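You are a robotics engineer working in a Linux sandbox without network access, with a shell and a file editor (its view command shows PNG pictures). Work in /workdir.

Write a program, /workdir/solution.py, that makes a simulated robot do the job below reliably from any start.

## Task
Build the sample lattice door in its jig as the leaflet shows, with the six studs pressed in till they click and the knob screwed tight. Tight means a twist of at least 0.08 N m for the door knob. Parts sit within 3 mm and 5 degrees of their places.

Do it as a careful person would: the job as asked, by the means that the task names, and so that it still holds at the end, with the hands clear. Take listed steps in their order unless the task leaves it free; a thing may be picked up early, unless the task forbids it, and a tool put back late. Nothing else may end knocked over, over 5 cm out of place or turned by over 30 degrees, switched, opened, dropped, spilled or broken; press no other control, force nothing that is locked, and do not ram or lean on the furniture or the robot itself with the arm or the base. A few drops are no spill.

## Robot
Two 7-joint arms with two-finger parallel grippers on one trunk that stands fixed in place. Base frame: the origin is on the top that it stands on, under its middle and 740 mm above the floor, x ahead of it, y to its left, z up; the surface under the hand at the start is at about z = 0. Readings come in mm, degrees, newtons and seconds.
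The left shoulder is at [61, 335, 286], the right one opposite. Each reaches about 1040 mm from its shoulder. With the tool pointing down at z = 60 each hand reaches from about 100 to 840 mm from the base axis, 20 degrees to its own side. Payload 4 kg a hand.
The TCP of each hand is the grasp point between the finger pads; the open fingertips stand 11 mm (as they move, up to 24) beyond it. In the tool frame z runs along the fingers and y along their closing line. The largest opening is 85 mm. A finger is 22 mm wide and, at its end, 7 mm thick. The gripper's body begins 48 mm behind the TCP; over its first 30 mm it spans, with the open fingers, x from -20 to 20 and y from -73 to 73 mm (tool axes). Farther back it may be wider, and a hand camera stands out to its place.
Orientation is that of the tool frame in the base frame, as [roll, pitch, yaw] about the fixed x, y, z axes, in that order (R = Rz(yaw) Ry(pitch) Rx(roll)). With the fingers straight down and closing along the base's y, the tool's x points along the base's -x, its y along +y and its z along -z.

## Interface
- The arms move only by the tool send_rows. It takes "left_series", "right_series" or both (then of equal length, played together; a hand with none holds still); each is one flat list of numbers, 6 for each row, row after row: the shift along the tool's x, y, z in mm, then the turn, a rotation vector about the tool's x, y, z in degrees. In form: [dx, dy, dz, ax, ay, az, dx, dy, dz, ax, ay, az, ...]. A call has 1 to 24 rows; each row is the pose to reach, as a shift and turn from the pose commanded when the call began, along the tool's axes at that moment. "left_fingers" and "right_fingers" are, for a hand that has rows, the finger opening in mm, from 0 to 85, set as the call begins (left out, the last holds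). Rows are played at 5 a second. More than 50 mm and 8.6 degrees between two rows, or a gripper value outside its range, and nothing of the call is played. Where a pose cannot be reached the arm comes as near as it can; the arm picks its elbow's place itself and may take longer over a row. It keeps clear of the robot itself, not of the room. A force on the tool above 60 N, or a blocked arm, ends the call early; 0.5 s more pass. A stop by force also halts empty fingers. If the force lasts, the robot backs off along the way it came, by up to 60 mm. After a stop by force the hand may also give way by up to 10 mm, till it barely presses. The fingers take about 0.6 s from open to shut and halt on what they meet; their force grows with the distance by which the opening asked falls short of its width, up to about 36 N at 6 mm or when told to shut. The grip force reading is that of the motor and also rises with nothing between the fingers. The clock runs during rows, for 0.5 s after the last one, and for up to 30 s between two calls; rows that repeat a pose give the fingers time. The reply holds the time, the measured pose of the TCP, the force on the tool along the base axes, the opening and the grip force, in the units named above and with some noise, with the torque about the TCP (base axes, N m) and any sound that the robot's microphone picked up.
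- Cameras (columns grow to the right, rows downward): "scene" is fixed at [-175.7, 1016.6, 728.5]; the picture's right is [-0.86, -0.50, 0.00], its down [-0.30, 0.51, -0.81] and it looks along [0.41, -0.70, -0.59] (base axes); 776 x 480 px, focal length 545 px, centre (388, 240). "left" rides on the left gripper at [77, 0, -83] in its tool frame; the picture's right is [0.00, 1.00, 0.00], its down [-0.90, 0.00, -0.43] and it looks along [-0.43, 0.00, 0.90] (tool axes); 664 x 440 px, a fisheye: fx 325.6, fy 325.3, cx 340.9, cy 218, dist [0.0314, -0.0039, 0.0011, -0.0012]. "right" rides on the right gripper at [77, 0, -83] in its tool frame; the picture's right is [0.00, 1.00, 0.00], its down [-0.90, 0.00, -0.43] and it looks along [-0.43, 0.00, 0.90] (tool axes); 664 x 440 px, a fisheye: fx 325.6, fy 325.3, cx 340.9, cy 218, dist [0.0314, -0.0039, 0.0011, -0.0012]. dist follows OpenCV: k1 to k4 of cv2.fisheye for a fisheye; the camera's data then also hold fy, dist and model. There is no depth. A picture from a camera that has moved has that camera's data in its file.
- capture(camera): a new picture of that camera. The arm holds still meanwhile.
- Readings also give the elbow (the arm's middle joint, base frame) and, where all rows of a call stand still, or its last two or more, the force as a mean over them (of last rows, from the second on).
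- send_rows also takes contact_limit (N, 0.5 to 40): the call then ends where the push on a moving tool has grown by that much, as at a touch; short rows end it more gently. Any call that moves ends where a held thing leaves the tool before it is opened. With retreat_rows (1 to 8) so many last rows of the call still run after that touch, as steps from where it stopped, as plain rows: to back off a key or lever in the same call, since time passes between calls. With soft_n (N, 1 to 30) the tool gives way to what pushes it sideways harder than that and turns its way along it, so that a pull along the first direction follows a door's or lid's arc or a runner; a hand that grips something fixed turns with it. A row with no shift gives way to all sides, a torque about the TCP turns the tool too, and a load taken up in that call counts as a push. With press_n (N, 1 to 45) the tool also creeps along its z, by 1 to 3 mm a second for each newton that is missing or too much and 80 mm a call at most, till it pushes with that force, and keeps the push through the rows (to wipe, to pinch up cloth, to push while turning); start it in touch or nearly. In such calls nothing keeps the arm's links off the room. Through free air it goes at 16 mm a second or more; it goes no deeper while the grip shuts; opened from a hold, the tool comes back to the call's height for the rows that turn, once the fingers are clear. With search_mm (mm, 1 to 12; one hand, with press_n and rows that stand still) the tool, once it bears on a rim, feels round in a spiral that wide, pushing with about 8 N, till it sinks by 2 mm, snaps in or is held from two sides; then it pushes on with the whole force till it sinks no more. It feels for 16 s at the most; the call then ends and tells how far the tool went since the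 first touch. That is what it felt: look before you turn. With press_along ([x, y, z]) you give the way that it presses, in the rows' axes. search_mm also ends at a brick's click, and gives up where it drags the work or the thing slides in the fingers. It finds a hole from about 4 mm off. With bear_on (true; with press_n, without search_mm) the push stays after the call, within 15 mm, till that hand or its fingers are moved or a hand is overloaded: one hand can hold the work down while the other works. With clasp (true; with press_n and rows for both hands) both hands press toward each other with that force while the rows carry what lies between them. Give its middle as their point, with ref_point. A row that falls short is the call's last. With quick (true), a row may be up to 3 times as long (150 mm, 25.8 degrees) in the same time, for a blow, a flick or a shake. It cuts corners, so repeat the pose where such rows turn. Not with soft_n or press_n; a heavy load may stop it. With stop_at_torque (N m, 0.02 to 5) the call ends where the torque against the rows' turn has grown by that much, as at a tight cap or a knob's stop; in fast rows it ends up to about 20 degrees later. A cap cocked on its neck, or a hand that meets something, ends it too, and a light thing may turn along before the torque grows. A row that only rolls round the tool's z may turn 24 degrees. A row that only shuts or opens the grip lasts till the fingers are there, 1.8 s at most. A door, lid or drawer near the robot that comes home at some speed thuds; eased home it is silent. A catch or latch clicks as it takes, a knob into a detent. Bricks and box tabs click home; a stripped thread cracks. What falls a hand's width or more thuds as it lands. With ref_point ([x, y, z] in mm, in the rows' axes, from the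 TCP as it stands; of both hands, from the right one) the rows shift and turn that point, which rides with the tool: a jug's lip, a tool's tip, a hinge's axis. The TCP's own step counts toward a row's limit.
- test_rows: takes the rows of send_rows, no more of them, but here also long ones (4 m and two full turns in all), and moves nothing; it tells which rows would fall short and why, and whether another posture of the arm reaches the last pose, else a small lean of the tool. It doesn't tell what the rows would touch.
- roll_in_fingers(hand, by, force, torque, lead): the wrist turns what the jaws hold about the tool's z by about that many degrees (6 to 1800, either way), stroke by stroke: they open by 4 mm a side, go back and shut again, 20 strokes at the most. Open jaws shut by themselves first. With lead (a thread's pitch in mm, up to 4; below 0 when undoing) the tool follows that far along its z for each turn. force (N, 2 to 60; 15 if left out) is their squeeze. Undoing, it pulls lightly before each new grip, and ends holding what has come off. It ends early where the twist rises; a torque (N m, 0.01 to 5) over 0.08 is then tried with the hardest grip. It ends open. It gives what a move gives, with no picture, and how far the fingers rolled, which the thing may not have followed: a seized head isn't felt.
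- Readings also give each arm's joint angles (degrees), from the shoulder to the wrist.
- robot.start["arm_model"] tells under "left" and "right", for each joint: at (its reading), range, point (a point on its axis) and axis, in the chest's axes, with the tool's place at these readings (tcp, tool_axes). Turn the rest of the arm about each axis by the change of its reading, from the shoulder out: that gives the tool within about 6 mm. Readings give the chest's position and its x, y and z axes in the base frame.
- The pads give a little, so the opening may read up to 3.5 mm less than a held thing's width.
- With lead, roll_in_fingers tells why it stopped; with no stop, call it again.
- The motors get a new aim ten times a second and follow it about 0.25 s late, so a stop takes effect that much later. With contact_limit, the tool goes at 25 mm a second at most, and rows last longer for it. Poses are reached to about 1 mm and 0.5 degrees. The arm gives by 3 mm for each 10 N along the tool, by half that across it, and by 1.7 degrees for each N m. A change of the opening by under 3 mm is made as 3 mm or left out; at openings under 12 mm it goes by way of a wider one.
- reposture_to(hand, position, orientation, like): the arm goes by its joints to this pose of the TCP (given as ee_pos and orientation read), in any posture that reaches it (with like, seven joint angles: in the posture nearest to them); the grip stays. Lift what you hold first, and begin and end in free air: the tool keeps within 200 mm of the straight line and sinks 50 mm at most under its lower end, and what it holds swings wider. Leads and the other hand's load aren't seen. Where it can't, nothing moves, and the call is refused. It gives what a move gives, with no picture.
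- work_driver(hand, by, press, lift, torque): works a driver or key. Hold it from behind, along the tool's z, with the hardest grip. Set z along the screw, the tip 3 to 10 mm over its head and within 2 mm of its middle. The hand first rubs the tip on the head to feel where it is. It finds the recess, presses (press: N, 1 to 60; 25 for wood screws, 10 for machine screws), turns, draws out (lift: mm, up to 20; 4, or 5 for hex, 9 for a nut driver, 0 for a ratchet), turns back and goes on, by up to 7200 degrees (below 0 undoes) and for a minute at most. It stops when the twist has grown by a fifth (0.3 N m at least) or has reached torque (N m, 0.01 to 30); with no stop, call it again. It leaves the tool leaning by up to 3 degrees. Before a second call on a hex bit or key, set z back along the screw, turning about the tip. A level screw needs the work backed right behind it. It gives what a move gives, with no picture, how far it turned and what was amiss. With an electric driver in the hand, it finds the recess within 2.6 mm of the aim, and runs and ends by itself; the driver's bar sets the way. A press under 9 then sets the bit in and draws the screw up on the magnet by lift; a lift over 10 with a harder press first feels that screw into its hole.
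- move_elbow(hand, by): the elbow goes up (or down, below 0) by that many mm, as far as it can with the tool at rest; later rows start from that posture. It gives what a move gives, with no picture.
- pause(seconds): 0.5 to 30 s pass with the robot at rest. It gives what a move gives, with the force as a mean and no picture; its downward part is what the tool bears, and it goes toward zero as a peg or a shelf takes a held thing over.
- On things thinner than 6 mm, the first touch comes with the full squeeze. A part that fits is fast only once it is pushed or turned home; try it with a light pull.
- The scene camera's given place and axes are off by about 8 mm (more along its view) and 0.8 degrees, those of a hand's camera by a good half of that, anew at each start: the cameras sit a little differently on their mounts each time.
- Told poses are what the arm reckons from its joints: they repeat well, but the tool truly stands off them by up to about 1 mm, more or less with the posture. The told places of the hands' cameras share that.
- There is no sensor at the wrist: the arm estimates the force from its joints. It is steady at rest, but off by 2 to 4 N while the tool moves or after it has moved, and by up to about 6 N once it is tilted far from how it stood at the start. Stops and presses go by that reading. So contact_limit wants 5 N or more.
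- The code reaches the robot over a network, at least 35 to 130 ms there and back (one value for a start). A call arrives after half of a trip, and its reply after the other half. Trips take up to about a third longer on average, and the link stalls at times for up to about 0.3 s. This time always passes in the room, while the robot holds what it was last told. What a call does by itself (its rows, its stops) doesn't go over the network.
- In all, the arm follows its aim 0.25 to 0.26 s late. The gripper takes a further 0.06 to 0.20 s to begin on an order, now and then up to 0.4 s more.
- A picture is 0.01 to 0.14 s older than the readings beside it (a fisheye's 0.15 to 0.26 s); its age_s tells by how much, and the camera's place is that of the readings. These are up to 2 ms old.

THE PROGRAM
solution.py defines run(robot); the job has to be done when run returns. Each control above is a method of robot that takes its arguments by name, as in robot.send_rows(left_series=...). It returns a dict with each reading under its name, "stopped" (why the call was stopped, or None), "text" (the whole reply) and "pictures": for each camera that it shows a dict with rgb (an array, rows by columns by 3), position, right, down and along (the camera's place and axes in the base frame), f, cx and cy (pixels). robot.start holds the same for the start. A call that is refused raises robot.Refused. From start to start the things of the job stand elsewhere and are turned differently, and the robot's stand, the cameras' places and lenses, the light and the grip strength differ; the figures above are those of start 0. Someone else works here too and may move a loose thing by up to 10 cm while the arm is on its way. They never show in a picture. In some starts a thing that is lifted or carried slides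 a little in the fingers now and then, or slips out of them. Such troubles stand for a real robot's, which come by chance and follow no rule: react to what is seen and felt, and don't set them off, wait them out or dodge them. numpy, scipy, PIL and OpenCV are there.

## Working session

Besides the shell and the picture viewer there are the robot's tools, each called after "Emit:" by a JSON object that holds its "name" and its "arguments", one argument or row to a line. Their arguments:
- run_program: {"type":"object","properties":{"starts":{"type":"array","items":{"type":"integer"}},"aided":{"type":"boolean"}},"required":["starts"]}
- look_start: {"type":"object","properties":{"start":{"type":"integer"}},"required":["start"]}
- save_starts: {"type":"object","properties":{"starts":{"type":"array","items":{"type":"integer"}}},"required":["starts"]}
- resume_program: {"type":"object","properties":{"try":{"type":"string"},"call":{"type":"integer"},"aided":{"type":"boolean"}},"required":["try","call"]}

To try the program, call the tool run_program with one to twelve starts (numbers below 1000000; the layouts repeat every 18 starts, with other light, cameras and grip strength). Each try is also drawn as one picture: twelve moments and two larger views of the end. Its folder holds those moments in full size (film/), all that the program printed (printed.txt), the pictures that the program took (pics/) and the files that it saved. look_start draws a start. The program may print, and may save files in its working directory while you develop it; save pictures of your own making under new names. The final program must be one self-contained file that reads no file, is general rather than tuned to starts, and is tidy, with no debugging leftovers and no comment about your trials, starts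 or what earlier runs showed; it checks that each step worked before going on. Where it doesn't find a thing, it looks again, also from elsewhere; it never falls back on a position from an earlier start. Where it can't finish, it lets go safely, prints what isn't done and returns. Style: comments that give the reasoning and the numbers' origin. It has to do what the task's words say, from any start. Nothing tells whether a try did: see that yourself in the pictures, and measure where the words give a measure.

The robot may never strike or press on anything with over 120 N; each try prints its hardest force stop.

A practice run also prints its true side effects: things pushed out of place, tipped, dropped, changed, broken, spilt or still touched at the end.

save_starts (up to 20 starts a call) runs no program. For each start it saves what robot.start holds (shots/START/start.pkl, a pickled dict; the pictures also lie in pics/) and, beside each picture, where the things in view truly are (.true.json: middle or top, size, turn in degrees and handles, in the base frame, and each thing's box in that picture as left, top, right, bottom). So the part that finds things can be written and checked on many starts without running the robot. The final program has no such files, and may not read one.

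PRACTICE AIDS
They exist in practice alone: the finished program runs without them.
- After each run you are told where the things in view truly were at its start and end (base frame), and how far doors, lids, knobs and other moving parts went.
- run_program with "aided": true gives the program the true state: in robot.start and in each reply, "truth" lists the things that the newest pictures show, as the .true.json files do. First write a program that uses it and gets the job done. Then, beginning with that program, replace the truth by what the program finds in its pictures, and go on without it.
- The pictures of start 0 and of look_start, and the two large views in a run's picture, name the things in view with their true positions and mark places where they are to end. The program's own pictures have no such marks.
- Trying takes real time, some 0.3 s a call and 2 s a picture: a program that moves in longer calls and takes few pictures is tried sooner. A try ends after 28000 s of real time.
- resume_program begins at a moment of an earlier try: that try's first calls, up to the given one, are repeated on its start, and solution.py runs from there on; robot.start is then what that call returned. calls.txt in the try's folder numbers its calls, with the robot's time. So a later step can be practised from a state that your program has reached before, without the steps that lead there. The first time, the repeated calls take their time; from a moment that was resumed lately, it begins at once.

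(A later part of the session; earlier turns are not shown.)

```bash
cd /workdir && cat dev/mv.sh; awk '$1>=975 && $1<=1300' runs/017_start15/log.txt | cut -c1-330 | head -90
```

```text
#!/bin/bash
awk -v a=$2 -v b=$3 '$1>=a && $1<=b' /workdir/runs/$1/log.txt | grep -v "proposal\|  fits" | sed 's/  */ /g; s/\[ /[/g' | cut -c1-${4:-230}
 975.5   . r [257.4 419.1  90.3] d [ 2.5  0.3 -2.1] 0.7 F [-1.   1.5 -2. ] w 24.0  [  63   72  -28   28   12   69 -133] 
 977.7   . r [256.4 419.7  79.4] d [1.5 0.9 5. ] 0.6 F [0.9 0.6 2.2] w 24.0 {'contact': 6} [  63   72  -28   31   12   66 -133] ["stopped in row 8 (right hand): the force on the tool changed by as much as was asked; the commanded pose now lies on the row's line, as far along as the tool got"]
 977.7 lowered 3.36
 978.9   . r [257.6 419.4  79.2] d [ 1.2 -0.3 -0.2] 0.1 F [-2.2  1.4  0.2] w 33.6 {'right_f': 34.0} [  63   72  -28   31   12   66 -133] 
 980.3   . r [257.4 419.9  95.3] d [ 1.   0.2 -0.1] 0.1 F [ 0.5  0.2 -1.3] w 33.6  [  63   71  -28   30   12   68 -133] 
 981.3   . r [257.2 419.  100. ] d [ 0.8 -0.7 -0.4] 0.2 F [-1.3  2.2 -0.6] w 49.6 {'right_f': 50.0} [  63   71  -28   30   12   68 -133] 
 981.3   picture 123 right
 981.3 aligned [1.48, -1.28, -0.04, -0.15, 0.03, 0.07]
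 981.3 misfit knob [0.73, 0.81, 0.05, 1.14, 0.05, -0.0] 1.13 0.65
 988.2   . r [ 531.5 -383.9  200.3] d [4.4 0.3 0.7] 0.3 F [-0.2  0.6 -1.4] w 49.6  [ -19   26  -14   94    2   56 -120] 
 990.8   . r [ 359.8 -621.9  245.3] d [5.4 0.7 1.7] 0.4 F [ 1.4 -0.8  0.6] w 49.6  [ -45   18   -1   96    0   65 -111] 
 997.1   . l [203.4 719.3 243.4] d [ 0.1  0.  -0.2] 0.1 F [ 0.7 -0.3 -0.2] w 50.0 {'posture': [-70.0, 18.0, 0.0, 97.0, 0.0, 65.0, 0.0]} [-68  18   3  97  -1  65   1] 
 999.9   . l [251.1 426.7 110.4] d [-0.7 -0.  -0.2] 0.2 F [-0.5  0.5 -2.5] w 36.0 {'left_fi': 36.0} [-46  14 -21 139   9  32  17] 
1001.0   . l [250.9 426.6  95.1] d [-0.9 -0.1 -0.5] 0.2 F [-0.3 -1.2 -2.5] w 36.0  [-44  17 -20 141  11  28  14] 
1002.0   . l [251.  426.7  95.3] d [-0.8 -0.  -0.3] 0.2 F [-0.4 -1.2 -2.5] w 36.0  [-44  16 -20 141  11  28  14] 
1003.0   . l [252.4 426.4  95.2] d [ 0.6 -0.3 -0.4] 0.2 F [-1.8 -1.2 -3.5] w 36.0  [-44  17 -20 140  11  28  14] 
1004.8   . l [252.8 426.5  75.5] d [ 1.  -0.2 -0.1] 0.2 F [ 0.3 -1.4 -0.7] w 36.0 {'contact': 7} [-41  20 -17 142  14  23  11] 
1013.0   . l [254.3 427.   75.4] d [ 2.5  0.3 -0.2] 120.2 F [-0.6 -1.3 -0.8] w 37.6  [-63  28 -46 141  40  30 102] ['fingers rolled: 120.0', 'strokes: 2']
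1016.9   . l [252.6 426.5  75.4] d [ 0.8 -0.2  0.1] 0.6 F [-0.7 -1.3 -2. ] w 37.6  [-37  20 -12 143   9  22  18] 
1025.0   . l [254.2 427.9  75.1] d [ 2.4  1.2 -0.5] 120.2 F [-2.9 -1.4 -2.1] w 37.6  [-61  26 -43 141  38  28 106] ['fingers rolled: 120.0', 'strokes: 2']
1028.8   . l [251.9 426.1  74.3] d [ 0.1 -0.6 -0.7] 0.4 F [-0.3 -0.5 -2.5] w 37.6  [-34  20  -8 143   6  21  20] 
1037.1   . l [252.7 427.8  73.9] d [ 0.9  1.1 -1.7] 119.9 F [-0.2  0.1 -2.4] w 37.2  [-60  26 -42 142  38  27 106] ['fingers rolled: 120.0', 'strokes: 2']
1040.9   . l [252.6 426.6  75. ] d [ 0.8 -0.1  0.4] 0.2 F [-1.3 -0.7 -2.4] w 37.2  [-34  20  -8 142   6  22  21] 
1049.0   . l [254.7 427.5  75.1] d [ 2.9  0.8 -0.5] 120.0 F [-1.3  0.7 -1.6] w 37.6  [-60  26 -42 141  36  28 107] ['fingers rolled: 120.0', 'strokes: 2']
1052.9   . l [251.4 426.7  73.9] d [-0.4 -0.  -0.4] 0.2 F [-0.5 -0.1 -3.2] w 37.6  [-33  20  -7 143   5  22  21] 
1061.1   . l [254.2 429.   73.1] d [ 2.4  2.3 -2.5] 119.9 F [-1.1 -0.3 -0.8] w 37.2  [-59  26 -41 141  37  27 106] ['fingers rolled: 120.0', 'strokes: 2']
1064.9   . l [252.5 426.7  73.9] d [ 0.7 -0.  -0.1] 0.2 F [-0.7 -0.8 -1.1] w 37.2  [-32  20  -6 142   5  22  21] 
1073.1   . l [253.6 427.6  74.2] d [ 1.8  0.9 -1.4] 120.1 F [-1.2 -0.3 -1.4] w 37.2  [-60  26 -41 141  36  28 108] ['fingers rolled: 120.0', 'strokes: 2']
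1076.9   . l [251.8 426.6  72.7] d [-0.  -0.1 -0.9] 0.1 F [-0.5 -1.6 -1.4] w 37.2  [-32  20  -6 143   5  21  22] 
1085.0   . l [253.  427.5  72.6] d [ 1.2  0.8 -3. ] 120.2 F [-0.7  0.9  0.3] w 37.2  [-59  26 -40 142  37  27 107] ['fingers rolled: 120.0', 'strokes: 2']
1088.9   . l [252.  426.7  73.4] d [ 0.2 -0.   0.1] 0.2 F [ 0.4  0.5 -2.1] w 37.2  [-32  20  -6 143   4  22  22] 
1097.0   . l [252.8 427.2  72.6] d [ 1.   0.5 -3. ] 120.0 F [ 0.2  0.3 -1.5] w 37.2  [-58  26 -40 142  36  27 107] ['fingers rolled: 120.0', 'strokes: 2']
1100.8   . l [252.3 427.1  72.8] d [ 0.5  0.4 -0.2] 0.2 F [-1.3 -0.7 -3.1] w 37.2  [-32  20  -5 143   4  21  22] 
1109.1   . l [252.9 427.1  72.5] d [ 1.1  0.4 -3.1] 119.9 F [-2.1 -1.2 -1.9] w 37.2  [-58  26 -40 142  36  27 107] ['fingers rolled: 120.0', 'strokes: 2']
1112.9   . l [252.  426.5  73. ] d [ 0.2 -0.2  0.4] 0.3 F [-1.8 -1.5 -3.2] w 37.2  [-32  20  -6 143   4  22  23] 
1121.0   . l [252.8 427.2  72.3] d [ 1.   0.5 -3.3] 119.9 F [-0.5 -1.5 -1.7] w 37.6  [-59  26 -40 142  36  26 107] ['fingers rolled: 120.0', 'strokes: 2']
1124.9   . l [252.7 426.8  72.7] d [0.9 0.1 0.4] 0.3 F [-1.2 -0.6 -2.2] w 37.6  [-31  20  -5 143   5  21  22] 
1133.1   . l [254.5 426.8  72.8] d [ 2.7  0.1 -2.8] 120.3 F [-1.  -0.2 -3.6] w 37.2  [-58  26 -40 141  36  27 107] ['fingers rolled: 120.0', 'strokes: 2']
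1136.9   . l [251.7 427.1  71. ] d [-0.1  0.4 -1. ] 0.3 F [-0.7 -1.7 -2. ] w 37.2  [-31  20  -5 143   4  21  23] 
1145.1   . l [253.4 428.   71.1] d [ 1.6  1.3 -4.5] 120.1 F [-1.  -0.2 -2.9] w 37.2  [-58  26 -39 142  36  27 107] ['fingers rolled: 120.0', 'strokes: 2']
1148.9   . l [251.7 426.8  71.3] d [-0.1  0.1 -0.3] 0.2 F [-0.3 -0.7 -1.9] w 37.2  [-31  20  -5 143   4  21  23] 
1157.2   . l [253.5 427.9  70.6] d [ 1.7  1.2 -5. ] 119.9 F [-0.2  0.8 -2.3] w 37.2  [-58  26 -39 142  36  27 107] ['fingers rolled: 120.0', 'strokes: 2']
1161.1   . l [252.3 426.6  72.3] d [ 0.5 -0.1  0.7] 0.1 F [-0.7 -0.9 -2. ] w 37.2  [-31  20  -5 143   4  21  23] 
1169.2   . l [254.  427.3  71.8] d [ 2.2  0.6 -3.8] 119.9 F [ 0.1 -2.4 -2.7] w 37.6  [-57  26 -39 142  36  27 107] ['fingers rolled: 120.0', 'strokes: 2']
1173.0   . l [252.5 427.1  71.4] d [ 0.7  0.4 -0.2] 0.3 F [ 0.1 -1.2 -3. ] w 37.6  [-31  20  -5 143   4  21  23] 
1181.3   . l [252.9 426.8  71.6] d [ 1.1  0.1 -4. ] 120.3 F [-0.4  0.6 -3.3] w 37.2  [-58  26 -39 142  36  26 107] ['fingers rolled: 120.0', 'strokes: 2']
1185.1   . l [251.7 427.1  71.3] d [-0.1  0.4 -0.3] 0.4 F [-0.5 -1.7 -3.5] w 37.2  [-32  20  -5 143   3  21  24] 
1193.5   . l [253.1 427.5  70.6] d [ 1.3  0.8 -5. ] 120.2 F [-1.7 -0.9 -2.1] w 37.2  [-58  26 -39 142  37  26 107] ['fingers rolled: 120.0', 'strokes: 2']
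1197.3   . l [251.9 427.   71.8] d [0.1 0.3 0.2] 0.2 F [ 0.7 -1.2 -2.9] w 37.2  [-31  20  -5 143   4  21  23] 
1205.4   . l [254.2 427.5  71.7] d [ 2.4  0.8 -3.9] 119.8 F [ 0.  -0.9 -1.1] w 37.2  [-57  26 -39 142  36  26 107] ['fingers rolled: 120.0', 'strokes: 2']
1209.3   . l [251.9 426.7  71.2] d [ 0.1 -0.  -0.4] 0.3 F [-0.4  0.2 -2.9] w 37.2  [-31  20  -4 142   4  21  23] 
1225.2   . l [253.7 426.4  70.9] d [ 1.9 -0.3 -4.7] 60.2 F [-1.5  0.5 -2.1] w 37.6  [-44  22 -22 142  20  23  65] ['fingers rolled: 88.0', 'strokes: 3', 'stopped: the twist at the wrist rose to the torque asked for']
1226.0   . l [253.7 426.4  70.9] d [0. 0. 0.] 0.0 F [-1.4  0.6 -2.1] w 37.6 {'left_fi': 36.0} [-44  22 -22 142  20  23  65] 
1227.8   . l [253.7 426.4 106.4] d [0.  0.  0.5] 0.0 F [-1.9 -0.2 -2.3] w 37.6  [-51  16 -28 139  13  32  72] 
1230.5   . l [253.4 426.1 116.3] d [ 0.2  0.1 -0.6] 0.5 F [-1.1  0.3 -2. ] w 0.0 {'left_fi': 0.0} [-34  13 -12 137   9  36  14] 
1231.6   . l [253.2 425.9 101.1] d [-0.  -0.1  0.2] 0.5 F [-0.1 -1.8 -2.9] w 0.0  [-33  16 -12 139  10  32  13] 
1233.8   . l [252.9 425.7  84.6] d [-0.3 -0.3  4.7] 0.5 F [-0.2 -1.3 -1.8] w 0.0 {'contact': 5} [-31  19 -10 140  12  28  11] ["stopped in row 8 (left hand): the force on the tool changed by as much as was asked; the commanded pose now lies on the row's line, as far along as the tool got"]
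1233.8 touched -2.34 6
1235.0   . l [252.8 425.7 114.2] d [-0.1  0.  -0.4] 0.1 F [-1.7 -0.6 -2.3] w 0.0  [-34  13 -12 138   9  36  14] 
1238.1   . l [305.8 474.  174.2] d [-0.4  0.6  0.3] 0.4 F [-3.5 -0.6 -1.7] w 85.2 {'left_fi': 85.0} [-67  13 -28 123  -8  50 116] 
1238.1   picture 124 left
1240.3   . l [254.  525.9 127.3] d [0.2 0.1 0.3] 0.4 F [-1.7 -1.6 -1.4] w 85.2 {'left_fi': 85.0} [-101   37  -30  120  -19   54  160] 
1240.3   picture 125 left
1240.3 aligned [0.22, 0.19, 0.51, -0.12, -0.03, 0.09]
1240.3 aligned [-0.26, -0.17, 0.39, -0.17, 0.1, 0.07]
1240.3 misfit kick rail [0.35, 0.39, -0.28, 0.17, -0.17, 0.02] 0.78 0.71
1240.3 misfit lock rail [-0.02, 0.05, -0.27, -0.08, 0.04, 0.12] 0.44 0.72
1240.3 misfit head rail [0.23, -0.27, 0.58, -0.39, -0.21, -0.04] 1.07 0.55
1240.3 misfit stud [0.27, 0.29, 0.05, -0.04, 0.09, 0.03] 0.43 0.7
1240.3 misfit stud [0.15, 0.08, -0.06, -0.01, -0.14, -0.3] 0.27 0.71
1240.3 misfit stud [0.0, 0.0, 0.0, 0.0, 0.0, 0.0] 0.0 0.0
1240.3 misfit stud [0.39, -0.18, 0.14, 0.02, 0.25, -0.32] 0.55 0.7
1240.3 misfit stud [0.77, 0.16, 0.05, -0.02, 0.25, 0.11] 0.86 0.74
1240.3 misfit stud [0.21, 0.29, -0.12, -0.04, 0.02, 0.01] 0.39 0.73
1240.3 misfit muntin [-0.74, 0.09, -1.29, 0.17, -0.47, -0.14] 1.91 0.6
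1240.3 misfit panel [-0.02, -0.45, -0.12, 0.16, -0.15, -0.3] 0.75 0.75
1240.3 misfit panel [0.06, -0.32, -0.13, -0.83, 0.06, -0.26] 0.74 0.79
1240.3 misfit long bar [0.76, 0.18, 0.21, -0.16, 0.01, -0.19] 0.95 0.64
1240.3 misfit long bar [-0.43, 0.2, 0.63, -0.69, -0.28, -0.01] 1.28 0.63
1240.3 misfit short bar [-0.2, -0.09, 0.28, -0.26, -0.16, 0.17] 0.56 0.6
1240.3 misfit short bar [-0.15, -0.26, -0.43, -0.23, 0.26, 0.02] 0.8 0.72
1240.3 misfit short bar [-0.27, -0.37, -0.55, -0.12, 0.2, -0.06] 0.93 0.69
1240.3 misfit knob [-0.01, 0.33, 1.56, -0.41, -0.41, 0.0] 1.82 0.65
1246.6   . l [202.5 719.4 243.4] d [-0.9  0.1 -0.2] 0.6 F [-0.5  0.  -2.2] w 85.2  [-80  19 -12  97   4  65 106] 
1248.0   . l [203.7 719.2 243.4] d [ 0.3 -0.1 -0.2] 0.2 F [-2.3 -2.4 -0.7] w 85.2 {'posture': [-70.0, 18.0, 0.0, 97.0, 0.0, 65.0, 110.0]} [-70  18  -1  97   0  65 109] 
```

View /workdir/runs/017_start15/film.png

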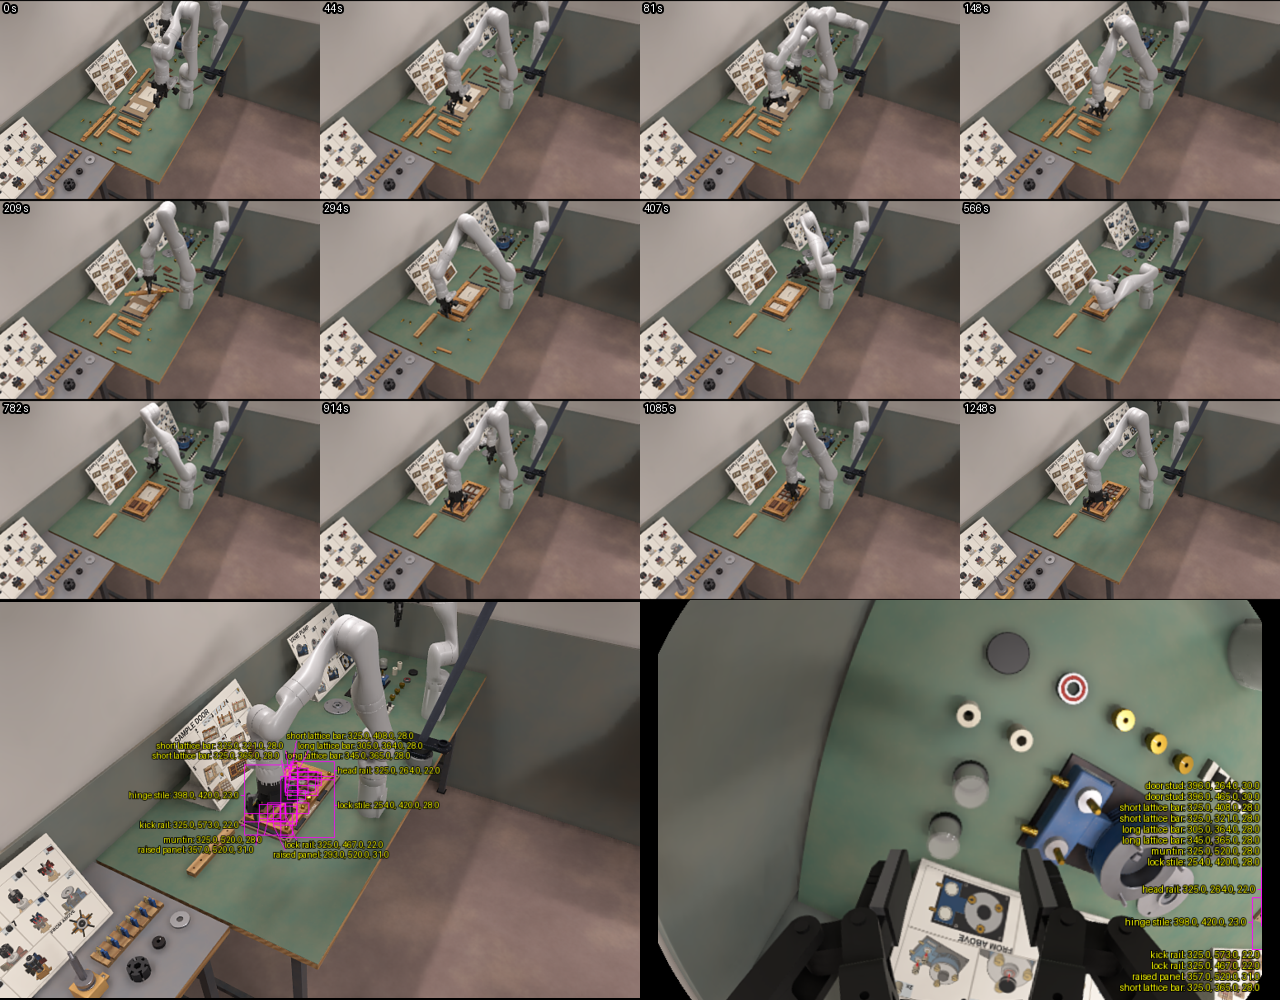

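```bash
cd /workdir && cat dev/lib.py; ls runs/017_start15/pics | tail -6; cat src/c_sight.py
```

```text
import sys,glob,json,pickle,time
import numpy as np, cv2
np.set_printoptions(precision=2,suppress=True,linewidth=190)
_src=''.join(open(f).read() for f in sorted(glob.glob('/workdir/src/[a-z]_*.py')))
_src+=open('/workdir/dev/dbg.py').read()
if open('/tmp/sol.py').read()!=_src: open('/tmp/sol.py','w').write(_src)
sys.path.insert(0,'/tmp')
from sol import *
import sol
def data(f):
    c=json.load(open(f.replace('.png','.json'))); c['rgb']=cv2.imread(f)[:,:,::-1].copy(); return c
def save(n,im): cv2.imwrite('/workdir/pics/'+n,np.clip(im,0,255).astype(np.uint8)[:,:,::-1])
def draw(p,things,sc=2,others=None,mask=True):
    im=cv2.resize(p.rgb,None,fx=sc,fy=sc,interpolation=cv2.INTER_CUBIC)
    if mask:
        cs,_=cv2.findContours(cv2.resize(p.usable,None,fx=sc,fy=sc,interpolation=cv2.INTER_NEAREST),cv2.RETR_LIST,cv2.CHAIN_APPROX_SIMPLE); cv2.drawContours(im,cs,-1,(255,0,255),1)
    for t in things:
        e=Edges(p,t,things if others is None else others)
        for u in e.pixels: cv2.circle(im,(int(((u[0]+.5)*sc-.5)*4),int(((u[1]+.5)*sc-.5)*4)),3,(0,0,255),-1,cv2.LINE_AA,2)
    return im
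def crop(p,t,half=45,sc=3,others=()):
    u=p.project(t.pose[:3,3]); im=cv2.copyMakeBorder(draw(p,[t],sc,others),*[half*sc]*4,cv2.BORDER_CONSTANT)
    x,y=np.clip(u,0,np.array(p.rgb.shape[1::-1])-1).astype(int)*sc; return im[y:y+2*half*sc,x:x+2*half*sc]
def tile(ims,n):
    ims=list(ims); ims+=[np.zeros_like(ims[0])]*(-len(ims)%n); return np.vstack([np.hstack(ims[i:i+n]) for i in range(0,len(ims),n)])
def run_pictures(run,final=True):
    """all hand pictures of a run, with the survey's last mounts"""
    d=f'/workdir/runs/{run}'; P=pickle.load(open(d+'/pics.pk','rb'))
    fs=[f for f in sorted(glob.glob(d+'/pics/*.png')) if 'scene' not in f and not f.split('/')[-1].startswith('000')]
    try: M=dict(zip(HANDS,pickle.load(open(d+'/state.pk','rb'))['mounts']))
    except Exception: M={p[0]:p[3] for p in P}
    M={h:Frame(m) for h,m in M.items()}
    return [lambda f=f,p=p:Picture(data(f),M[p[0]],p[1]) for f,p in zip(fs,P)]
595_right.json
595_right.png
650_left.json
650_left.png
652_left.json
652_left.png

# ---------------------------------------------------------------------------
# Pictures, and fitting shapes to the edges in them
# ---------------------------------------------------------------------------

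CAMERA_IN_TOOL = at(77, 0, -83) @ ry(-25.5) @ rz(90)  # as the task gives it


class Frame:
    """A pose that a fit may correct."""

    def __init__(self, pose, spread=(0,) * 6):
        self.expect(pose, spread)

    def expect(self, pose, spread):
        """spread: how far the truth may lie from this pose, along and about the frame's own axes."""
        self.pose, self.expected, self.spread = pose, pose, np.array(spread, float)


class Thing(Frame):
    def __init__(self, kind, pose, spread=(0,) * 6, roll=0):
        super().__init__(pose, spread)
        self.kind, self.roll = kind, roll

    def moved(self, pose):
        return Thing(self.kind, pose, self.spread, self.roll)

    @property
    def shape(self):
        return shape_of(self.kind, self.roll)

    @property
    def place(self):
        return self.pose[:3, 3]

    @property
    def corners(self):
        return apply(self.pose, grid_of(*zip(*bounds(self.shape))))

    def hides(self, points, eye, margin):
        back = inverse(self.pose)
        return self.shape.hides(apply(back, points), apply(back, eye), margin)


def camera_pose(data):
    pose = at(*data["position"])
    u, _, vt = np.linalg.svd(np.array([data["right"], data["down"], data["along"]], float).T)
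    pose[:3, :3] = u @ vt
    return pose


class Picture:
    """A hand camera's picture.  mount: the Frame that corrects the camera's told place on the hand."""

    def __init__(self, data, mount, opening):
        self.rgb = np.asarray(data["rgb"], np.uint8)
        self.focal = np.array([data["f"], data["fy"]], float)
        self.centre = np.array([data["cx"], data["cy"]], float)
        self.distortion = list(data["dist"])
        self.told = camera_pose(data)
        self.mount = mount
        # The arm stands off its told pose by up to 1 mm, differently in each posture.
        self.slack = Frame(at(), (0.5, 0.5, 0.5, 0.1, 0.1, 0.1))
        self.usable = self.without_fingers(opening)

    @property
    def pose(self):
        return self.told @ self.slack.pose @ self.mount.pose

    @property
    def eye(self):
        return self.pose[:3, 3]

    def project(self, points, pose=None):
        x, y, z = np.moveaxis(apply(inverse(self.pose if pose is None else pose), points), -1, 0)
        radius = np.hypot(x, y) + 1e-9
        angle = np.minimum(np.arctan2(radius, z), 1.5)
        scale = angle * np.polyval(self.distortion[3::-1] + [1], angle * angle) / radius
        return self.centre + self.focal * np.stack([x * scale, y * scale], -1)

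    def without_fingers(self, opening):
        """A mask that leaves out the picture's rim, the lens's dark corners and the hand's own fingers."""
        rows, columns = np.indices(self.rgb.shape[:2])
        mask = (np.hypot(columns - self.centre[0], rows - self.centre[1]) < 335).astype(np.uint8)
        mask[:2] = mask[-2:] = mask[:, :2] = mask[:, -2:] = 0
        for box in finger_boxes(opening):
            corners = grid_of(*(np.linspace(low, high, 4) for low, high in box.reshape(3, 2)))
            pixels = self.project(corners, CAMERA_IN_TOOL @ self.mount.pose)
            cv2.fillConvexPoly(mask, cv2.convexHull(np.round(pixels).astype(np.int32)), 0)
        return cv2.erode(mask, np.ones((7, 7), np.uint8))

    def sample(self, image, pixels, interpolation=cv2.INTER_LINEAR):
        """The image's values at a two-dimensional array of pixels."""
        pixels = np.clip(pixels, -9, 3000).astype(np.float32)
        return cv2.remap(image, pixels[..., 0], pixels[..., 1], interpolation)

    def slopes(self):
        """Per pixel the colour gradient's tensor (xx, xy, yy) and the gradient of yellowness."""
        image = cv2.GaussianBlur(self.rgb.astype(np.float32), (0, 0), 0.7)
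        image = np.dstack([image, 200 * yellowness(image)])
        dx, dy = (cv2.Sobel(image, cv2.CV_32F, *order) / 8 for order in ((1, 0), (0, 1)))
        products = [(a[..., :3] * b[..., :3]).sum(2) for a, b in ((dx, dx), (dx, dy), (dy, dy))]
        return np.dstack(products) * self.usable[..., None], np.dstack([dx[..., 3], dy[..., 3]]) * self.usable[..., None]

    def colours(self):
        """Per pixel how surely it is not the green bench (0 to 1), and how much redder and yellower it is."""
        image = cv2.GaussianBlur(self.rgb.astype(np.float32), (0, 0), 0.8)
        logs = np.log(image + 6)
        tint = logs[..., :2] - logs[..., 1:]
        lit = (self.usable > 0) & (image[..., 1] > 35)
        # The colour cast differs by camera and across a picture; the greenest pixels are the bench's.
        tint -= np.median(tint[lit & (tint[..., 0] <= np.percentile(tint[lit, 0], 12))], 0)
        for _ in range(2):
            bench = (lit & (length(tint) < 0.1)).astype(np.float32)[..., None]
            sums = cv2.blur(cv2.blur(np.dstack([tint * bench, bench]), (91, 91)), (91, 91))
            tint -= sums[..., :2] / (sums[..., 2:] + 0.02)
        # The bench's own mottling reaches 0.07; where red is clipped, the tint tells nothing.
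        covered = np.clip((np.hypot(tint[..., 0], 0.7 * tint[..., 1]) - 0.07) / 0.08, 0, 1)
        return np.dstack([np.maximum(covered, image[..., 0] > 245), tint]).astype(np.float32)

    def shows(self, pixels):
        inside = ((pixels >= 0) & (pixels <= np.array(self.usable.shape[::-1]) - 1)).all(-1)
        index = np.round(pixels * inside[..., None]).astype(int)
        return inside & (self.usable[index[..., 1], index[..., 0]] > 0)


def yellowness(colours):
    """0 for grey and about so for the bench, 0.4 for the light wood, 0.8 for brass."""
    return 1 - 3 * (colours[..., 2] + 4) / (colours.sum(-1) + 12)


def may_hide(other, thing, eye):
    """A quick test by the two things' bounds as seen from above the eye's foot."""
    a, b = ((c[:, :2] - eye[:2]) / np.maximum(eye[2] - c[:, 2:], 1) for c in (other.corners, thing.corners))
    return bool((a.min(0) < b.max(0)).all() and (b.min(0) < a.max(0)).all())


class Edges:
    """The edges that a thing should show in a picture, and the contrast found across each of them."""

    PITCH = 0.5  # pixels between the samples across an edge

    def __init__(self, picture, thing, others):
        self.picture, self.thing = picture, thing
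        eye = picture.eye
        local, tangents = thing.shape.outline(apply(inverse(thing.pose), eye))
        points = apply(thing.pose, local)
        pixels = picture.project(points)
        along = picture.project(points + tangents @ thing.pose[:3, :3].T) - pixels
        # Under half a pixel to the millimetre an edge is too far off, or seen too much end on.
        keep = picture.shows(pixels) & (length(along) > 0.5)
        for other in others:
            if other is not thing and keep.any() and may_hide(other, thing, eye):
                keep[keep] = ~other.hides(points[keep], eye, -0.6)
        self.local, self.points, self.pixels = local[keep], points[keep], pixels[keep]
        self.lengthwise = (np.abs(tangents[keep, 0]) > 0.9) & isinstance(thing.shape, Blocks)
        self.along = unit(along[keep])
        self.across = self.along[:, ::-1] * (1, -1)
        self.count = len(self.local)
        if self.count:
            # How far each sample moves across its edge for a millimetre along each base axis.
            self.gradient = np.stack([((picture.project(self.points + axis) - self.pixels) * self.across).sum(1)
                                      for axis in np.eye(3)], 1)

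    def support(self, pixels, chosen=slice(None)):
        """0 to 1 for each sample: how clearly the picture has an edge of that direction at those pixels."""
        x, y = self.across[chosen].T
        if isinstance(self.thing.shape, Turned):
            dx, dy = np.moveaxis(self.picture.sample(self.picture.slopes[1], pixels), -1, 0)
            across, along = np.maximum(dx * x + dy * y, 0), np.abs(dx * y - dy * x)
        else:
            xx, xy, yy = np.moveaxis(self.picture.sample(self.picture.slopes[0], pixels), -1, 0)
            square = np.maximum(xx * x * x + 2 * xy * x * y + yy * y * y, 0)
            across, along = np.sqrt(square), np.sqrt(np.maximum(xx + yy - square, 0))
        clear = np.maximum(across - along, 0)
        return clear / (clear + 8)

    def contrast(self, offsets):
        picture = self.picture
        wider = offsets[0] - 0.75 + self.PITCH * np.arange(len(offsets) + 3)
        line = self.pixels[:, None] + self.across[:, None] * wider[:, None]
        image = picture.rgb.astype(np.float32)
        colours = sum(picture.sample(image, line + k * self.along[:, None], cv2.INTER_CUBIC)
                      for k in (-1.5, 0, 1.5)) / 3
        if isinstance(self.thing.shape, Turned):
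            # Highlights make strong edges inside a brass thing; its lack of blue marks the true outline.
            change = np.maximum(colours[:, :-3, 2] - colours[:, 3:, 2], 0) * 1.5
        else:
            change = length(colours[:, 3:] - colours[:, :-3])
        shown = picture.shows(line)
        return change / 1.5 * shown[:, 3:] * shown[:, :-3]

    def jacobian(self, pose):
        """Pixels across the edge for each mm and degree by which the thing moves in this frame."""
        turning = np.cross(self.points - pose[:3, 3], self.gradient) * math.pi / 180
        return np.hstack([self.gradient @ pose[:3, :3], turning @ pose[:3, :3]])

    def found(self, reach):
        """For each sample the offset of the edge that the picture shows, and how much to trust it."""
        offsets = np.arange(-reach, reach + 0.1, self.PITCH)
        c = self.contrast(offsets)
        peaks = (c[:, 1:-1] >= c[:, 2:]) & (c[:, 1:-1] > c[:, :-2])
        merit = peaks * c[:, 1:-1] * np.exp(-(offsets[1:-1] / reach) ** 2)
        best, rows = merit.argmax(1) + 1, np.arange(self.count)
        before, peak, after = c[rows, best - 1], c[rows, best], c[rows, best + 1]
        offset = offsets[best] + self.PITCH / 2 * (before - after) / np.minimum(before - 2 * peak + after, -1e-6)
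        # Two parallel edges within the blur of each other can't be told apart.
        apart = self.pixels[:, None] - self.pixels
        gap = np.abs((apart * self.across[:, None]).sum(2))
        crowded = ((gap > 0.8) & (gap < 3) & (np.abs((apart * self.along[:, None]).sum(2)) < 4)
                   & (np.abs(self.along @ self.along.T) > 0.9)).any(1)
        trust = np.clip((peak - 4) / 10, 0, 1) * (merit.max(1) > 0) * np.where(crowded, 0.1, 1)
        return np.clip(offset, -reach, reach), trust


def edges_of(pictures, things, others):
    sets = (Edges(picture, thing, others) for picture in pictures for thing in things)
    return [edges for edges in sets if edges.count >= 4]


def search(pictures, thing, others, ranges):
    """Try a grid of poses within the ranges (along and about the thing's axes) and take the best."""
    sets = edges_of(pictures, [thing], others)
    if not sets:
        return
    # Grid steps of about two pixels, which is the width of an edge; coarser if that is too many.
    speed = np.max([np.percentile(np.abs(edges.jacobian(thing.pose)), 90, axis=0) for edges in sets], 0)
    counts = np.abs(ranges) * speed / 2
    while np.prod(2 * np.ceil(counts) + 1) > 6000:
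        counts *= 0.9
    steps = grid_of(*(np.linspace(-r, r, 2 * n + 1) if n else [0] for r, n in zip(ranges, np.ceil(counts).astype(int))))
    turns = Rotation.from_rotvec(steps[:, 3:], degrees=True).as_matrix()
    score = np.zeros(len(steps))
    for edges in sets:
        chosen = slice(None, None, 1 + edges.count // 160)
        moved = np.einsum("hij,nj->hni", turns, edges.local[chosen]) + steps[:, None, :3]
        pixels = edges.picture.project(moved, inverse(thing.pose) @ edges.picture.pose)
        score += edges.support(pixels, chosen).sum(1) * chosen.step
    far = length(steps / np.maximum(ranges, 1e-6))
    thing.pose = stepped(thing.pose, steps[np.argmax(score * (1 - 0.03 * far))])


def agreement(pictures, thing, others):
    """How well the pictures bear the thing out where it is believed to be: (0 to 1, weight of evidence)."""
    sets = edges_of(pictures, [thing], others)
    if sum(edges.count for edges in sets) < 15:
        return 0.0, 0.0
    values = np.concatenate([
        edges.support(edges.pixels + edges.across * np.array([-0.7, 0, 0.7])[:, None, None]).max(0) for edges in sets])
    # Wood grain passes for an edge along a part, so the edges across it count for more.
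    lengthwise = np.concatenate([edges.lengthwise for edges in sets])
    crosswise = values[~lengthwise]
    quality = math.sqrt(values.mean() * crosswise.mean()) if len(crosswise) > 5 else 0.8 * values.mean()
    return quality, (crosswise - 0.4).sum() + 0.4 * (values[lengthwise] - 0.5).sum()


def refine(pictures, things, free, others=(), reaches=(4, 3, 2, 2)):
    """Robust least squares: move the free frames (things, mounts, slacks) till the things' edges fit."""
    column = {frame: 6 * i + np.arange(6) for i, frame in enumerate(free)}
    stiffness = 1 / np.maximum(np.concatenate([frame.spread for frame in free]), 1e-4) ** 2
    for reach in reaches:
        blocks = []
        for edges in edges_of(pictures, things, others):
            camera = -edges.jacobian(edges.picture.pose)
            slopes = {edges.thing: edges.jacobian(edges.thing.pose),
                      edges.picture.mount: camera, edges.picture.slack: camera}
            frames = [frame for frame in slopes if frame in column]
            if frames:
                blocks.append((np.concatenate([column[frame] for frame in frames]),
                               np.hstack([slopes[frame] for frame in frames]), *edges.found(reach)))
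        strain = np.concatenate([step_between(frame.pose, frame.expected) for frame in free])
        step = np.zeros(len(stiffness))
        for _ in range(6):
            normal, pull = np.diag(stiffness), stiffness * strain
            for index, jacobian, offset, trust in blocks:
                # Neighbouring samples share their errors, so each counts as if good to 1.5 pixels only.
                weight = trust / (1 + ((offset - jacobian @ step[index]) / (reach / 4)) ** 2) / 1.5 ** 2
                normal[np.ix_(index, index)] += (jacobian.T * weight) @ jacobian
                pull[index] += jacobian.T @ (weight * offset)
            step = np.linalg.solve(normal, pull)
        for frame in free:
            frame.pose = stepped(frame.pose, step[column[frame]])
```

```bash
cd /workdir && cat src/g_bench.py
```

```text
# ---------------------------------------------------------------------------
# What is known of the bench, and getting about on it
# ---------------------------------------------------------------------------

STOCK = {"hinge stile": 1, "lock stile": 1, "kick rail": 1, "lock rail": 1, "head rail": 1, "stud": 6, "muntin": 1,
         "panel": 2, "long bar": 2, "short bar": 3, "knob": 1, "rack": 1}
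SIGHT = at(77, 0, -83) @ ry(-13)  # the line of sight midway between the picture's top and the fingers
SURE = 0.42  # agreement with the pictures: a thing that is there has 0.5 to 0.8, a wrong pose about 0.25


def jig_as_seen(picture, near):
    """Where the jig seems to be to a camera whose own place is still off, most of all along its view."""
    fits = []
    for nearer in (0, 8, -8, 16, -16, 24, -24):
        seen = Thing("jig", at(*picture.pose[:3, 2] * -nearer) @ near, (10, 10, 10, 1, 1, 2))
        search([picture], seen, (), (18, 18, 3, 0, 0, 3))
        refine([picture], [seen], [seen], (), (6, 4, 3, 2, 2))
        fits.append((agreement([picture], seen, ())[0], seen))
        if fits[-1][0] > 0.68:
            break
    return max(fits, key=lambda fit: fit[0])[1]


class Bench:
    def __init__(self, robot):
        self.robot = robot
        self.arms = [Arm(robot, name) for name in HANDS]
        self.jig, self.room, self.surveyed = None, Solids(), False
        self.loose, self.fitted = [], []
        self.lost = None  # a thing that has fallen and is not found yet, at the pose where it was last held

    @property
    def things(self):
        return [self.jig] + self.fitted + self.loose if self.jig else []

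    @property
    def door(self):
        return raised(self.jig.pose, BOARD_TOP)

    def other(self, arm):
        return self.arms[arm is self.arms[0]]

    # --- Getting about

    def furnish(self, leaflet):
        """Note what stands round the jig, and give each arm a rest out to its own side, with the elbow up."""
        self.room = fixtures(self.jig.pose, leaflet)
        for arm in self.arms:
            postures = [np.array([-bearing, 18, 0, 97, 0, 65, 0], float) for bearing in (70, 45, 20, 0, -20)]
            arm.rest = max(postures, key=lambda joints: arm.body(joints).gap(self.room, 15))
        for arm in self.arms:
            # Only one arm is ever away from its rest, so that the other one is a fixture like the rest.
            arm.fixtures = MAST + self.room + self.other(arm).column + self.other(arm).body(self.other(arm).rest)

    def obstacles(self, arm, without=None):
        """All that the arm keeps clear of in transit, but for its own column."""
        return BENCH + arm.fixtures + solids_of([thing for thing in self.things if thing is not without], 7)

    def park(self, arm):
        if not arm.parked:
            rest = np.r_[arm.rest[:6], np.clip(arm.joints[6], -110, 110)]
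            for attempt in range(3):
                route = arm.way_to(arm.chain(rest)[0], hand_solids(arm.opening), self.obstacles(arm))
                if route:
                    arm.glide(route[0])
                    arm.take_posture(rest)
                    arm.parked = True
                    return
                self.unwind(arm)
            raise Mishap(f"the {arm.name} arm finds no way to its rest")

    def unwind(self, arm):
        """Get out of a posture that has joints at their ends: straight up, then by the joints to a plain one."""
        arm.move(raised(arm.aim, max(20, 190 - arm.pose[2, 3])), 20)
        postures = [np.r_[first, arm.rest[1:6], np.clip(arm.joints[6], -110, 110)] for first in range(-120, 121, 15)]
        for joints in sorted(postures, key=lambda joints: length(arm.chain(joints)[0][:3, 3] - arm.pose[:3, 3])):
            way = hand_solids(85).along(rows_between(arm.pose, arm.chain(joints)[0]))
            if (way + arm.body(joints)).gap(self.obstacles(arm)) > 0:
                return arm.take_posture(joints)

    def approaches(self, arm, goal, opening, from_here=True):
        """Clear ways for the empty hand: from where it is, then anew from rest.  Each is (rest, rows, last posture)."""
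        hand, obstacles = hand_solids(max(arm.opening, opening)), self.obstacles(arm)
        route = from_here and arm.route(arm.joints, arm.aim, goal, hand, obstacles)
        if route:
            yield None, *route
        # The twist at the outset decides how much of the turning the elbow takes off the last joint.
        rests = [np.r_[arm.rest[:6], last] for last in (-130, -65, 0, 65, 130)]
        rests.sort(key=lambda joints: -math.cos(math.radians(arm.polar(goal)[5] - arm.polar(arm.chain(joints)[0])[5])))
        for rest in rests[:1] + [rest for rest in rests[1:] if rest[6] % 130 == 0]:
            route = arm.route(rest, arm.chain(rest)[0], goal, hand, obstacles)
            if route:
                yield rest, *route
                return

    def go(self, arm, approach, opening):
        rest, rows, _ = approach
        self.park(self.other(arm))
        if rest is not None:
            self.park(arm)
            arm.take_posture(rest)
        arm.parked = False
        arm.glide(rows, opening=opening)

    def travel(self, arm, goal, opening):
        """Take the empty hand to this pose by a way that is clear; False if there is none."""
        approach = next(self.approaches(arm, goal, opening), None)
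        if approach:
            self.go(arm, approach, opening)
        return bool(approach)

    def look(self, target, distance, arms=None, twists=range(-135, 136, 45), slants=(0, 22, 42)):
        """A picture of the target from about that far, as steeply as an arm can take it; None if none can."""
        options = []
        for arm, slant, twist in itertools.product(arms or self.arms, slants, twists):
            heading = math.degrees(math.atan2(*(target - arm.shoulder)[1::-1])) + twist
            for side in range(0, 360, 45) if slant else (0,):
                sight = at(*target) @ rz(side) @ ry(slant) @ rz(heading - side) @ DOWN @ at(z=-distance)
                pose = sight @ inverse(SIGHT)
                if arm.ease(pose) > 8:
                    way = step_between(arm.pose, pose)
                    cost = 2 * slant + length(way[:3]) / 20 + length(way[3:]) / 6 + 30 * (not self.other(arm).parked)
                    options.append((cost, arm, pose, rod(sight[:3, 3], target + unit(sight[:3, 3] - target) * 40, 5)))
        tries = 0
        for _, arm, pose, line in sorted(options, key=lambda option: option[0]):
            fixed = BENCH + arm.fixtures + arm.column
            if tries < 6 and line.gap(fixed) > 0 and hand_solids(85).along(pose).gap(fixed + solids_of(self.things, 8)) > 0:
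                tries += 1
                if self.travel(arm, pose, 85):
                    return arm.picture()
        return None

    # --- The first look round

    def find_jig(self):
        """Each arm looks down on the bench before its own shoulder, then to either side of that."""
        pictures = []
        for bearing in (0, 40, -30):
            waiting = self.arms * 2  # one hand may have to make way for the other first
            while waiting:
                arm = waiting.pop(0)
                route = arm.route(arm.joints, arm.aim, arm.from_polar((bearing, 340, 290, 0, 0, 0)),
                                  hand_solids(85), MAST + self.other(arm).body(self.other(arm).joints))
                if route:
                    waiting = [entry for entry in waiting if entry is not arm]
                    arm.glide(route[0])
                    pictures.append(arm.picture())
            view = TopView(pictures, at(300), 1000, 5)
            for _, pose in view.proposals(JIG_FAMILY, 3, lambda pose: True):
                picture = best_pictures(pictures, Thing("jig", pose), 1)[0]
                seen = max((jig_as_seen(picture, pose @ rz(turn)) for turn in (0, 180)),
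                           key=lambda seen: agreement([picture], seen, ())[0])
                if agreement([picture], seen, ())[0] > SURE:
                    self.jig = Thing("jig", flat(*seen.place[:2], yaw_of(seen.pose)), ON_BENCH)
                    # Till it has been seen, the leaflet is taken to stand as near as it ever could.
                    self.furnish(self.jig.pose @ at(y=170) @ LEAFLET_ON_STAND)
                    return
        raise Mishap("the jig is not to be seen")

    def calibrate(self, arm, pictures):
        """Seen with the hand turned three ways, the jig tells how the camera truly sits on the hand."""
        for twist, along in ((-100, -70), (0, 0), (100, 70)):
            target = apply(self.door, (along * arm.outward, 0, 0))
            picture = self.look(target, 220, [arm], (twist,)) or self.look(target, 320, [arm], (twist,))
            if picture:
                seen = jig_as_seen(picture, self.jig.pose)
                picture.slack.pose = (inverse(picture.told) @ self.jig.pose @ inverse(seen.pose) @ picture.pose
                                      @ inverse(arm.mount.pose))
                pictures.append(picture)
                trace("calibration view", agreement([picture], self.jig, ())[0])  # DBG
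        self.adjust(pictures, [self.jig])

    def adjust(self, pictures, things):
        """Fit things, cameras and the arms' slack to all these pictures at once."""
        free = things + [arm.mount for arm in self.arms] + [picture.slack for picture in pictures]
        refine(pictures, things, free, self.things)
        self.jig.pose = flat(*self.jig.place[:2], yaw_of(self.jig.pose), self.jig.place[2])
        trace("mounts", *(step_between(at(), arm.mount.pose) for arm in self.arms), self.jig.place)  # DBG

    def survey_spots(self):
        """Spots whose pictures overlap and cover the bench between the two neighbouring kits."""
        return [apply(self.jig.pose, (x, y, 0)) for i, x in enumerate((-440, -150, 150, 440))
                for y in (-170, 130)[::1 if i % 2 else -1]]

    def first_survey(self):
        if not self.jig:
            self.find_jig()
        close, wide = [], []
        for arm in self.arms:
            self.calibrate(arm, close)
            spots = [spot for spot in self.survey_spots() if arm.outward * spot[1] > 0]
            wide += [self.look(spot, 310, [arm]) or self.look(spot, 310) for spot in spots[::-arm.outward]]
        pictures = close + [picture for picture in wide if picture]
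        leaflet = fit_leaflet(pictures, self.take_stock(pictures).leaflet_foot())
        self.furnish(leaflet)
        self.leaflet = leaflet  # DBG
        self.adjust(pictures, [self.jig] + [thing for thing in self.loose if isinstance(thing.shape, Blocks)])
        self.seek(FAMILIES, self.jig.place, pictures)
        self.surveyed = True

    # --- Keeping track of the loose things

    def missing(self, family):
        known = sum(thing.kind in family.kinds for thing in self.loose + self.fitted)
        return sum(STOCK[kind] for kind in family.kinds) - known

    def within_job(self, pose):
        x, y, _ = apply(inverse(self.jig.pose), pose[:3, 3])
        return -550 < x < 640 and -420 < y < 400

    def adopt(self, thing, quality):
        """Enter a thing among the loose ones, if it is clearly seen and its place is not taken."""
        if quality <= SURE or solids_of([thing], -3).gap(solids_of(self.loose + self.fitted)) <= 0:
            return False
        trace("found", thing.kind, thing.place, round(yaw_of(thing.pose), 1), round(quality, 2), thing.roll)  # DBG
        self.loose.append(thing)
        if self.lost and self.missing(FAMILY_OF[self.lost.kind]) <= 0:
            self.lost = None
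        return True

    def take_stock(self, pictures):
        """Forget the things at whose places these pictures show bare bench, and look for those that are missing."""
        view = TopView(pictures, self.jig.pose, 720, 2)
        for thing in list(self.loose):
            inside = view.under(thing.pose, np.subtract(FAMILY_OF[thing.kind].outline, 3))
            if thing.place[2] < 3 and (view.covered[inside] < 0.3).mean() > 0.4:
                trace("gone", thing.kind, thing.place)  # DBG
                self.loose.remove(thing)
        for thing in self.things:
            view.erase(thing)
        for family in FAMILIES:
            if self.missing(family) > 0:
                rolls = family.rolls if self.lost and self.lost.kind in family.kinds else (0,)
                fits = [(score, *identify(pictures, family, pose, self.things, rolls=rolls)[:2])
                        for score, pose in view.proposals(family, self.missing(family) + 2, self.within_job)]
                for _, thing, quality in sorted(fits, key=lambda fit: -fit[0] / 2 - fit[2]):
                    if self.missing(family) > 0 and self.adopt(thing, quality):
                        view.erase(thing)
        return view

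    def seek(self, families, near, pictures=()):
        """Look at each stretch of bench that these pictures show badly, nearest first, till nothing is missing."""
        spots = apply(self.jig.pose, grid_of(np.arange(-500, 600, 60), np.arange(-350, 380, 60), (6,)))
        hidden = self.room + MAST + solids_of([self.jig]) + self.arms[0].column + self.arms[1].column
        spots = [spot for spot in spots if solids([(-1, 1) * 3], at(*spot)).gap(hidden, 1) > 0]
        spots, pictures, counted = np.array(sorted(spots, key=lambda spot: length(spot - near))), list(pictures), 0
        while any(self.missing(family) > 0 for family in families):
            for picture in pictures[counted:]:
                spots = spots[picture.shows(picture.project(spots)) * sharpness(picture, spots) < 0.65]
            if not len(spots):
                break
            picture, spots, counted = self.look(spots[0], 290), spots[1:], len(pictures)
            if picture:
                pictures.append(picture)
                self.take_stock(pictures)

    def align(self, picture, *hiding):
        """Correct the camera's place by the jig and the door, so that things are measured against the door."""
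        picture.slack.expect(at(), (1.5, 1.5, 1.5, 0.3, 0.3, 0.3))
        door = [self.jig] + [thing for thing in self.fitted if isinstance(thing.shape, Blocks)]
        refine([picture], door, [picture.slack], self.things + list(hiding), (6, 4, 3, 2, 2))
        trace("aligned", step_between(at(), picture.slack.pose).round(2).tolist())  # DBG

    def two_looks(self, target, distance):
        """Pictures from straight above and from the side, which together also tell heights."""
        pictures = [self.look(target, distance), self.look(target, distance, slants=(30, 42))]
        return [picture for picture in pictures if picture]

    def fallen_fit(self, pictures, lost, radius):
        """The pose within the radius, lying on any face, in which the lost thing agrees best with the pictures."""
        family, others = FAMILY_OF[lost.kind], [thing for thing in self.things if thing is not lost]
        guesses = [lost] + [Thing("knob", lost.pose, roll=90)] * (lost.kind == "knob")
        fits = [identify(pictures, family, pose, others, [lost.kind])[0] for picture in pictures
                for guess in guesses for pose in likely_places(picture, guess, others, radius, 4)]
        fits.sort(key=lambda fit: -agreement(pictures, fit, others)[1])
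        fits = [identify(pictures, family, fit.pose, others, [lost.kind], family.rolls)[:2] for fit in fits[:3]]
        return max(fits, key=lambda fit: fit[1], default=(lost, 0.0))

    def find_lost(self):
        """A fallen thing may lie on the bench, the jig, the door or other parts."""
        lost = self.lost
        # The arm goes on for up to 60 mm before it stops, and round things roll on.
        for radius in (80, 200):
            pictures = self.two_looks(lost.place * (1, 1, 0), 140 + radius)
            thing, quality = self.fallen_fit(pictures, lost, radius)
            # So many poses were tried that a wrong one may well agree a little.
            if self.adopt(thing, quality - 0.08):
                self.lost = None
                return
        self.seek([FAMILY_OF[lost.kind]], lost.place, pictures)
```

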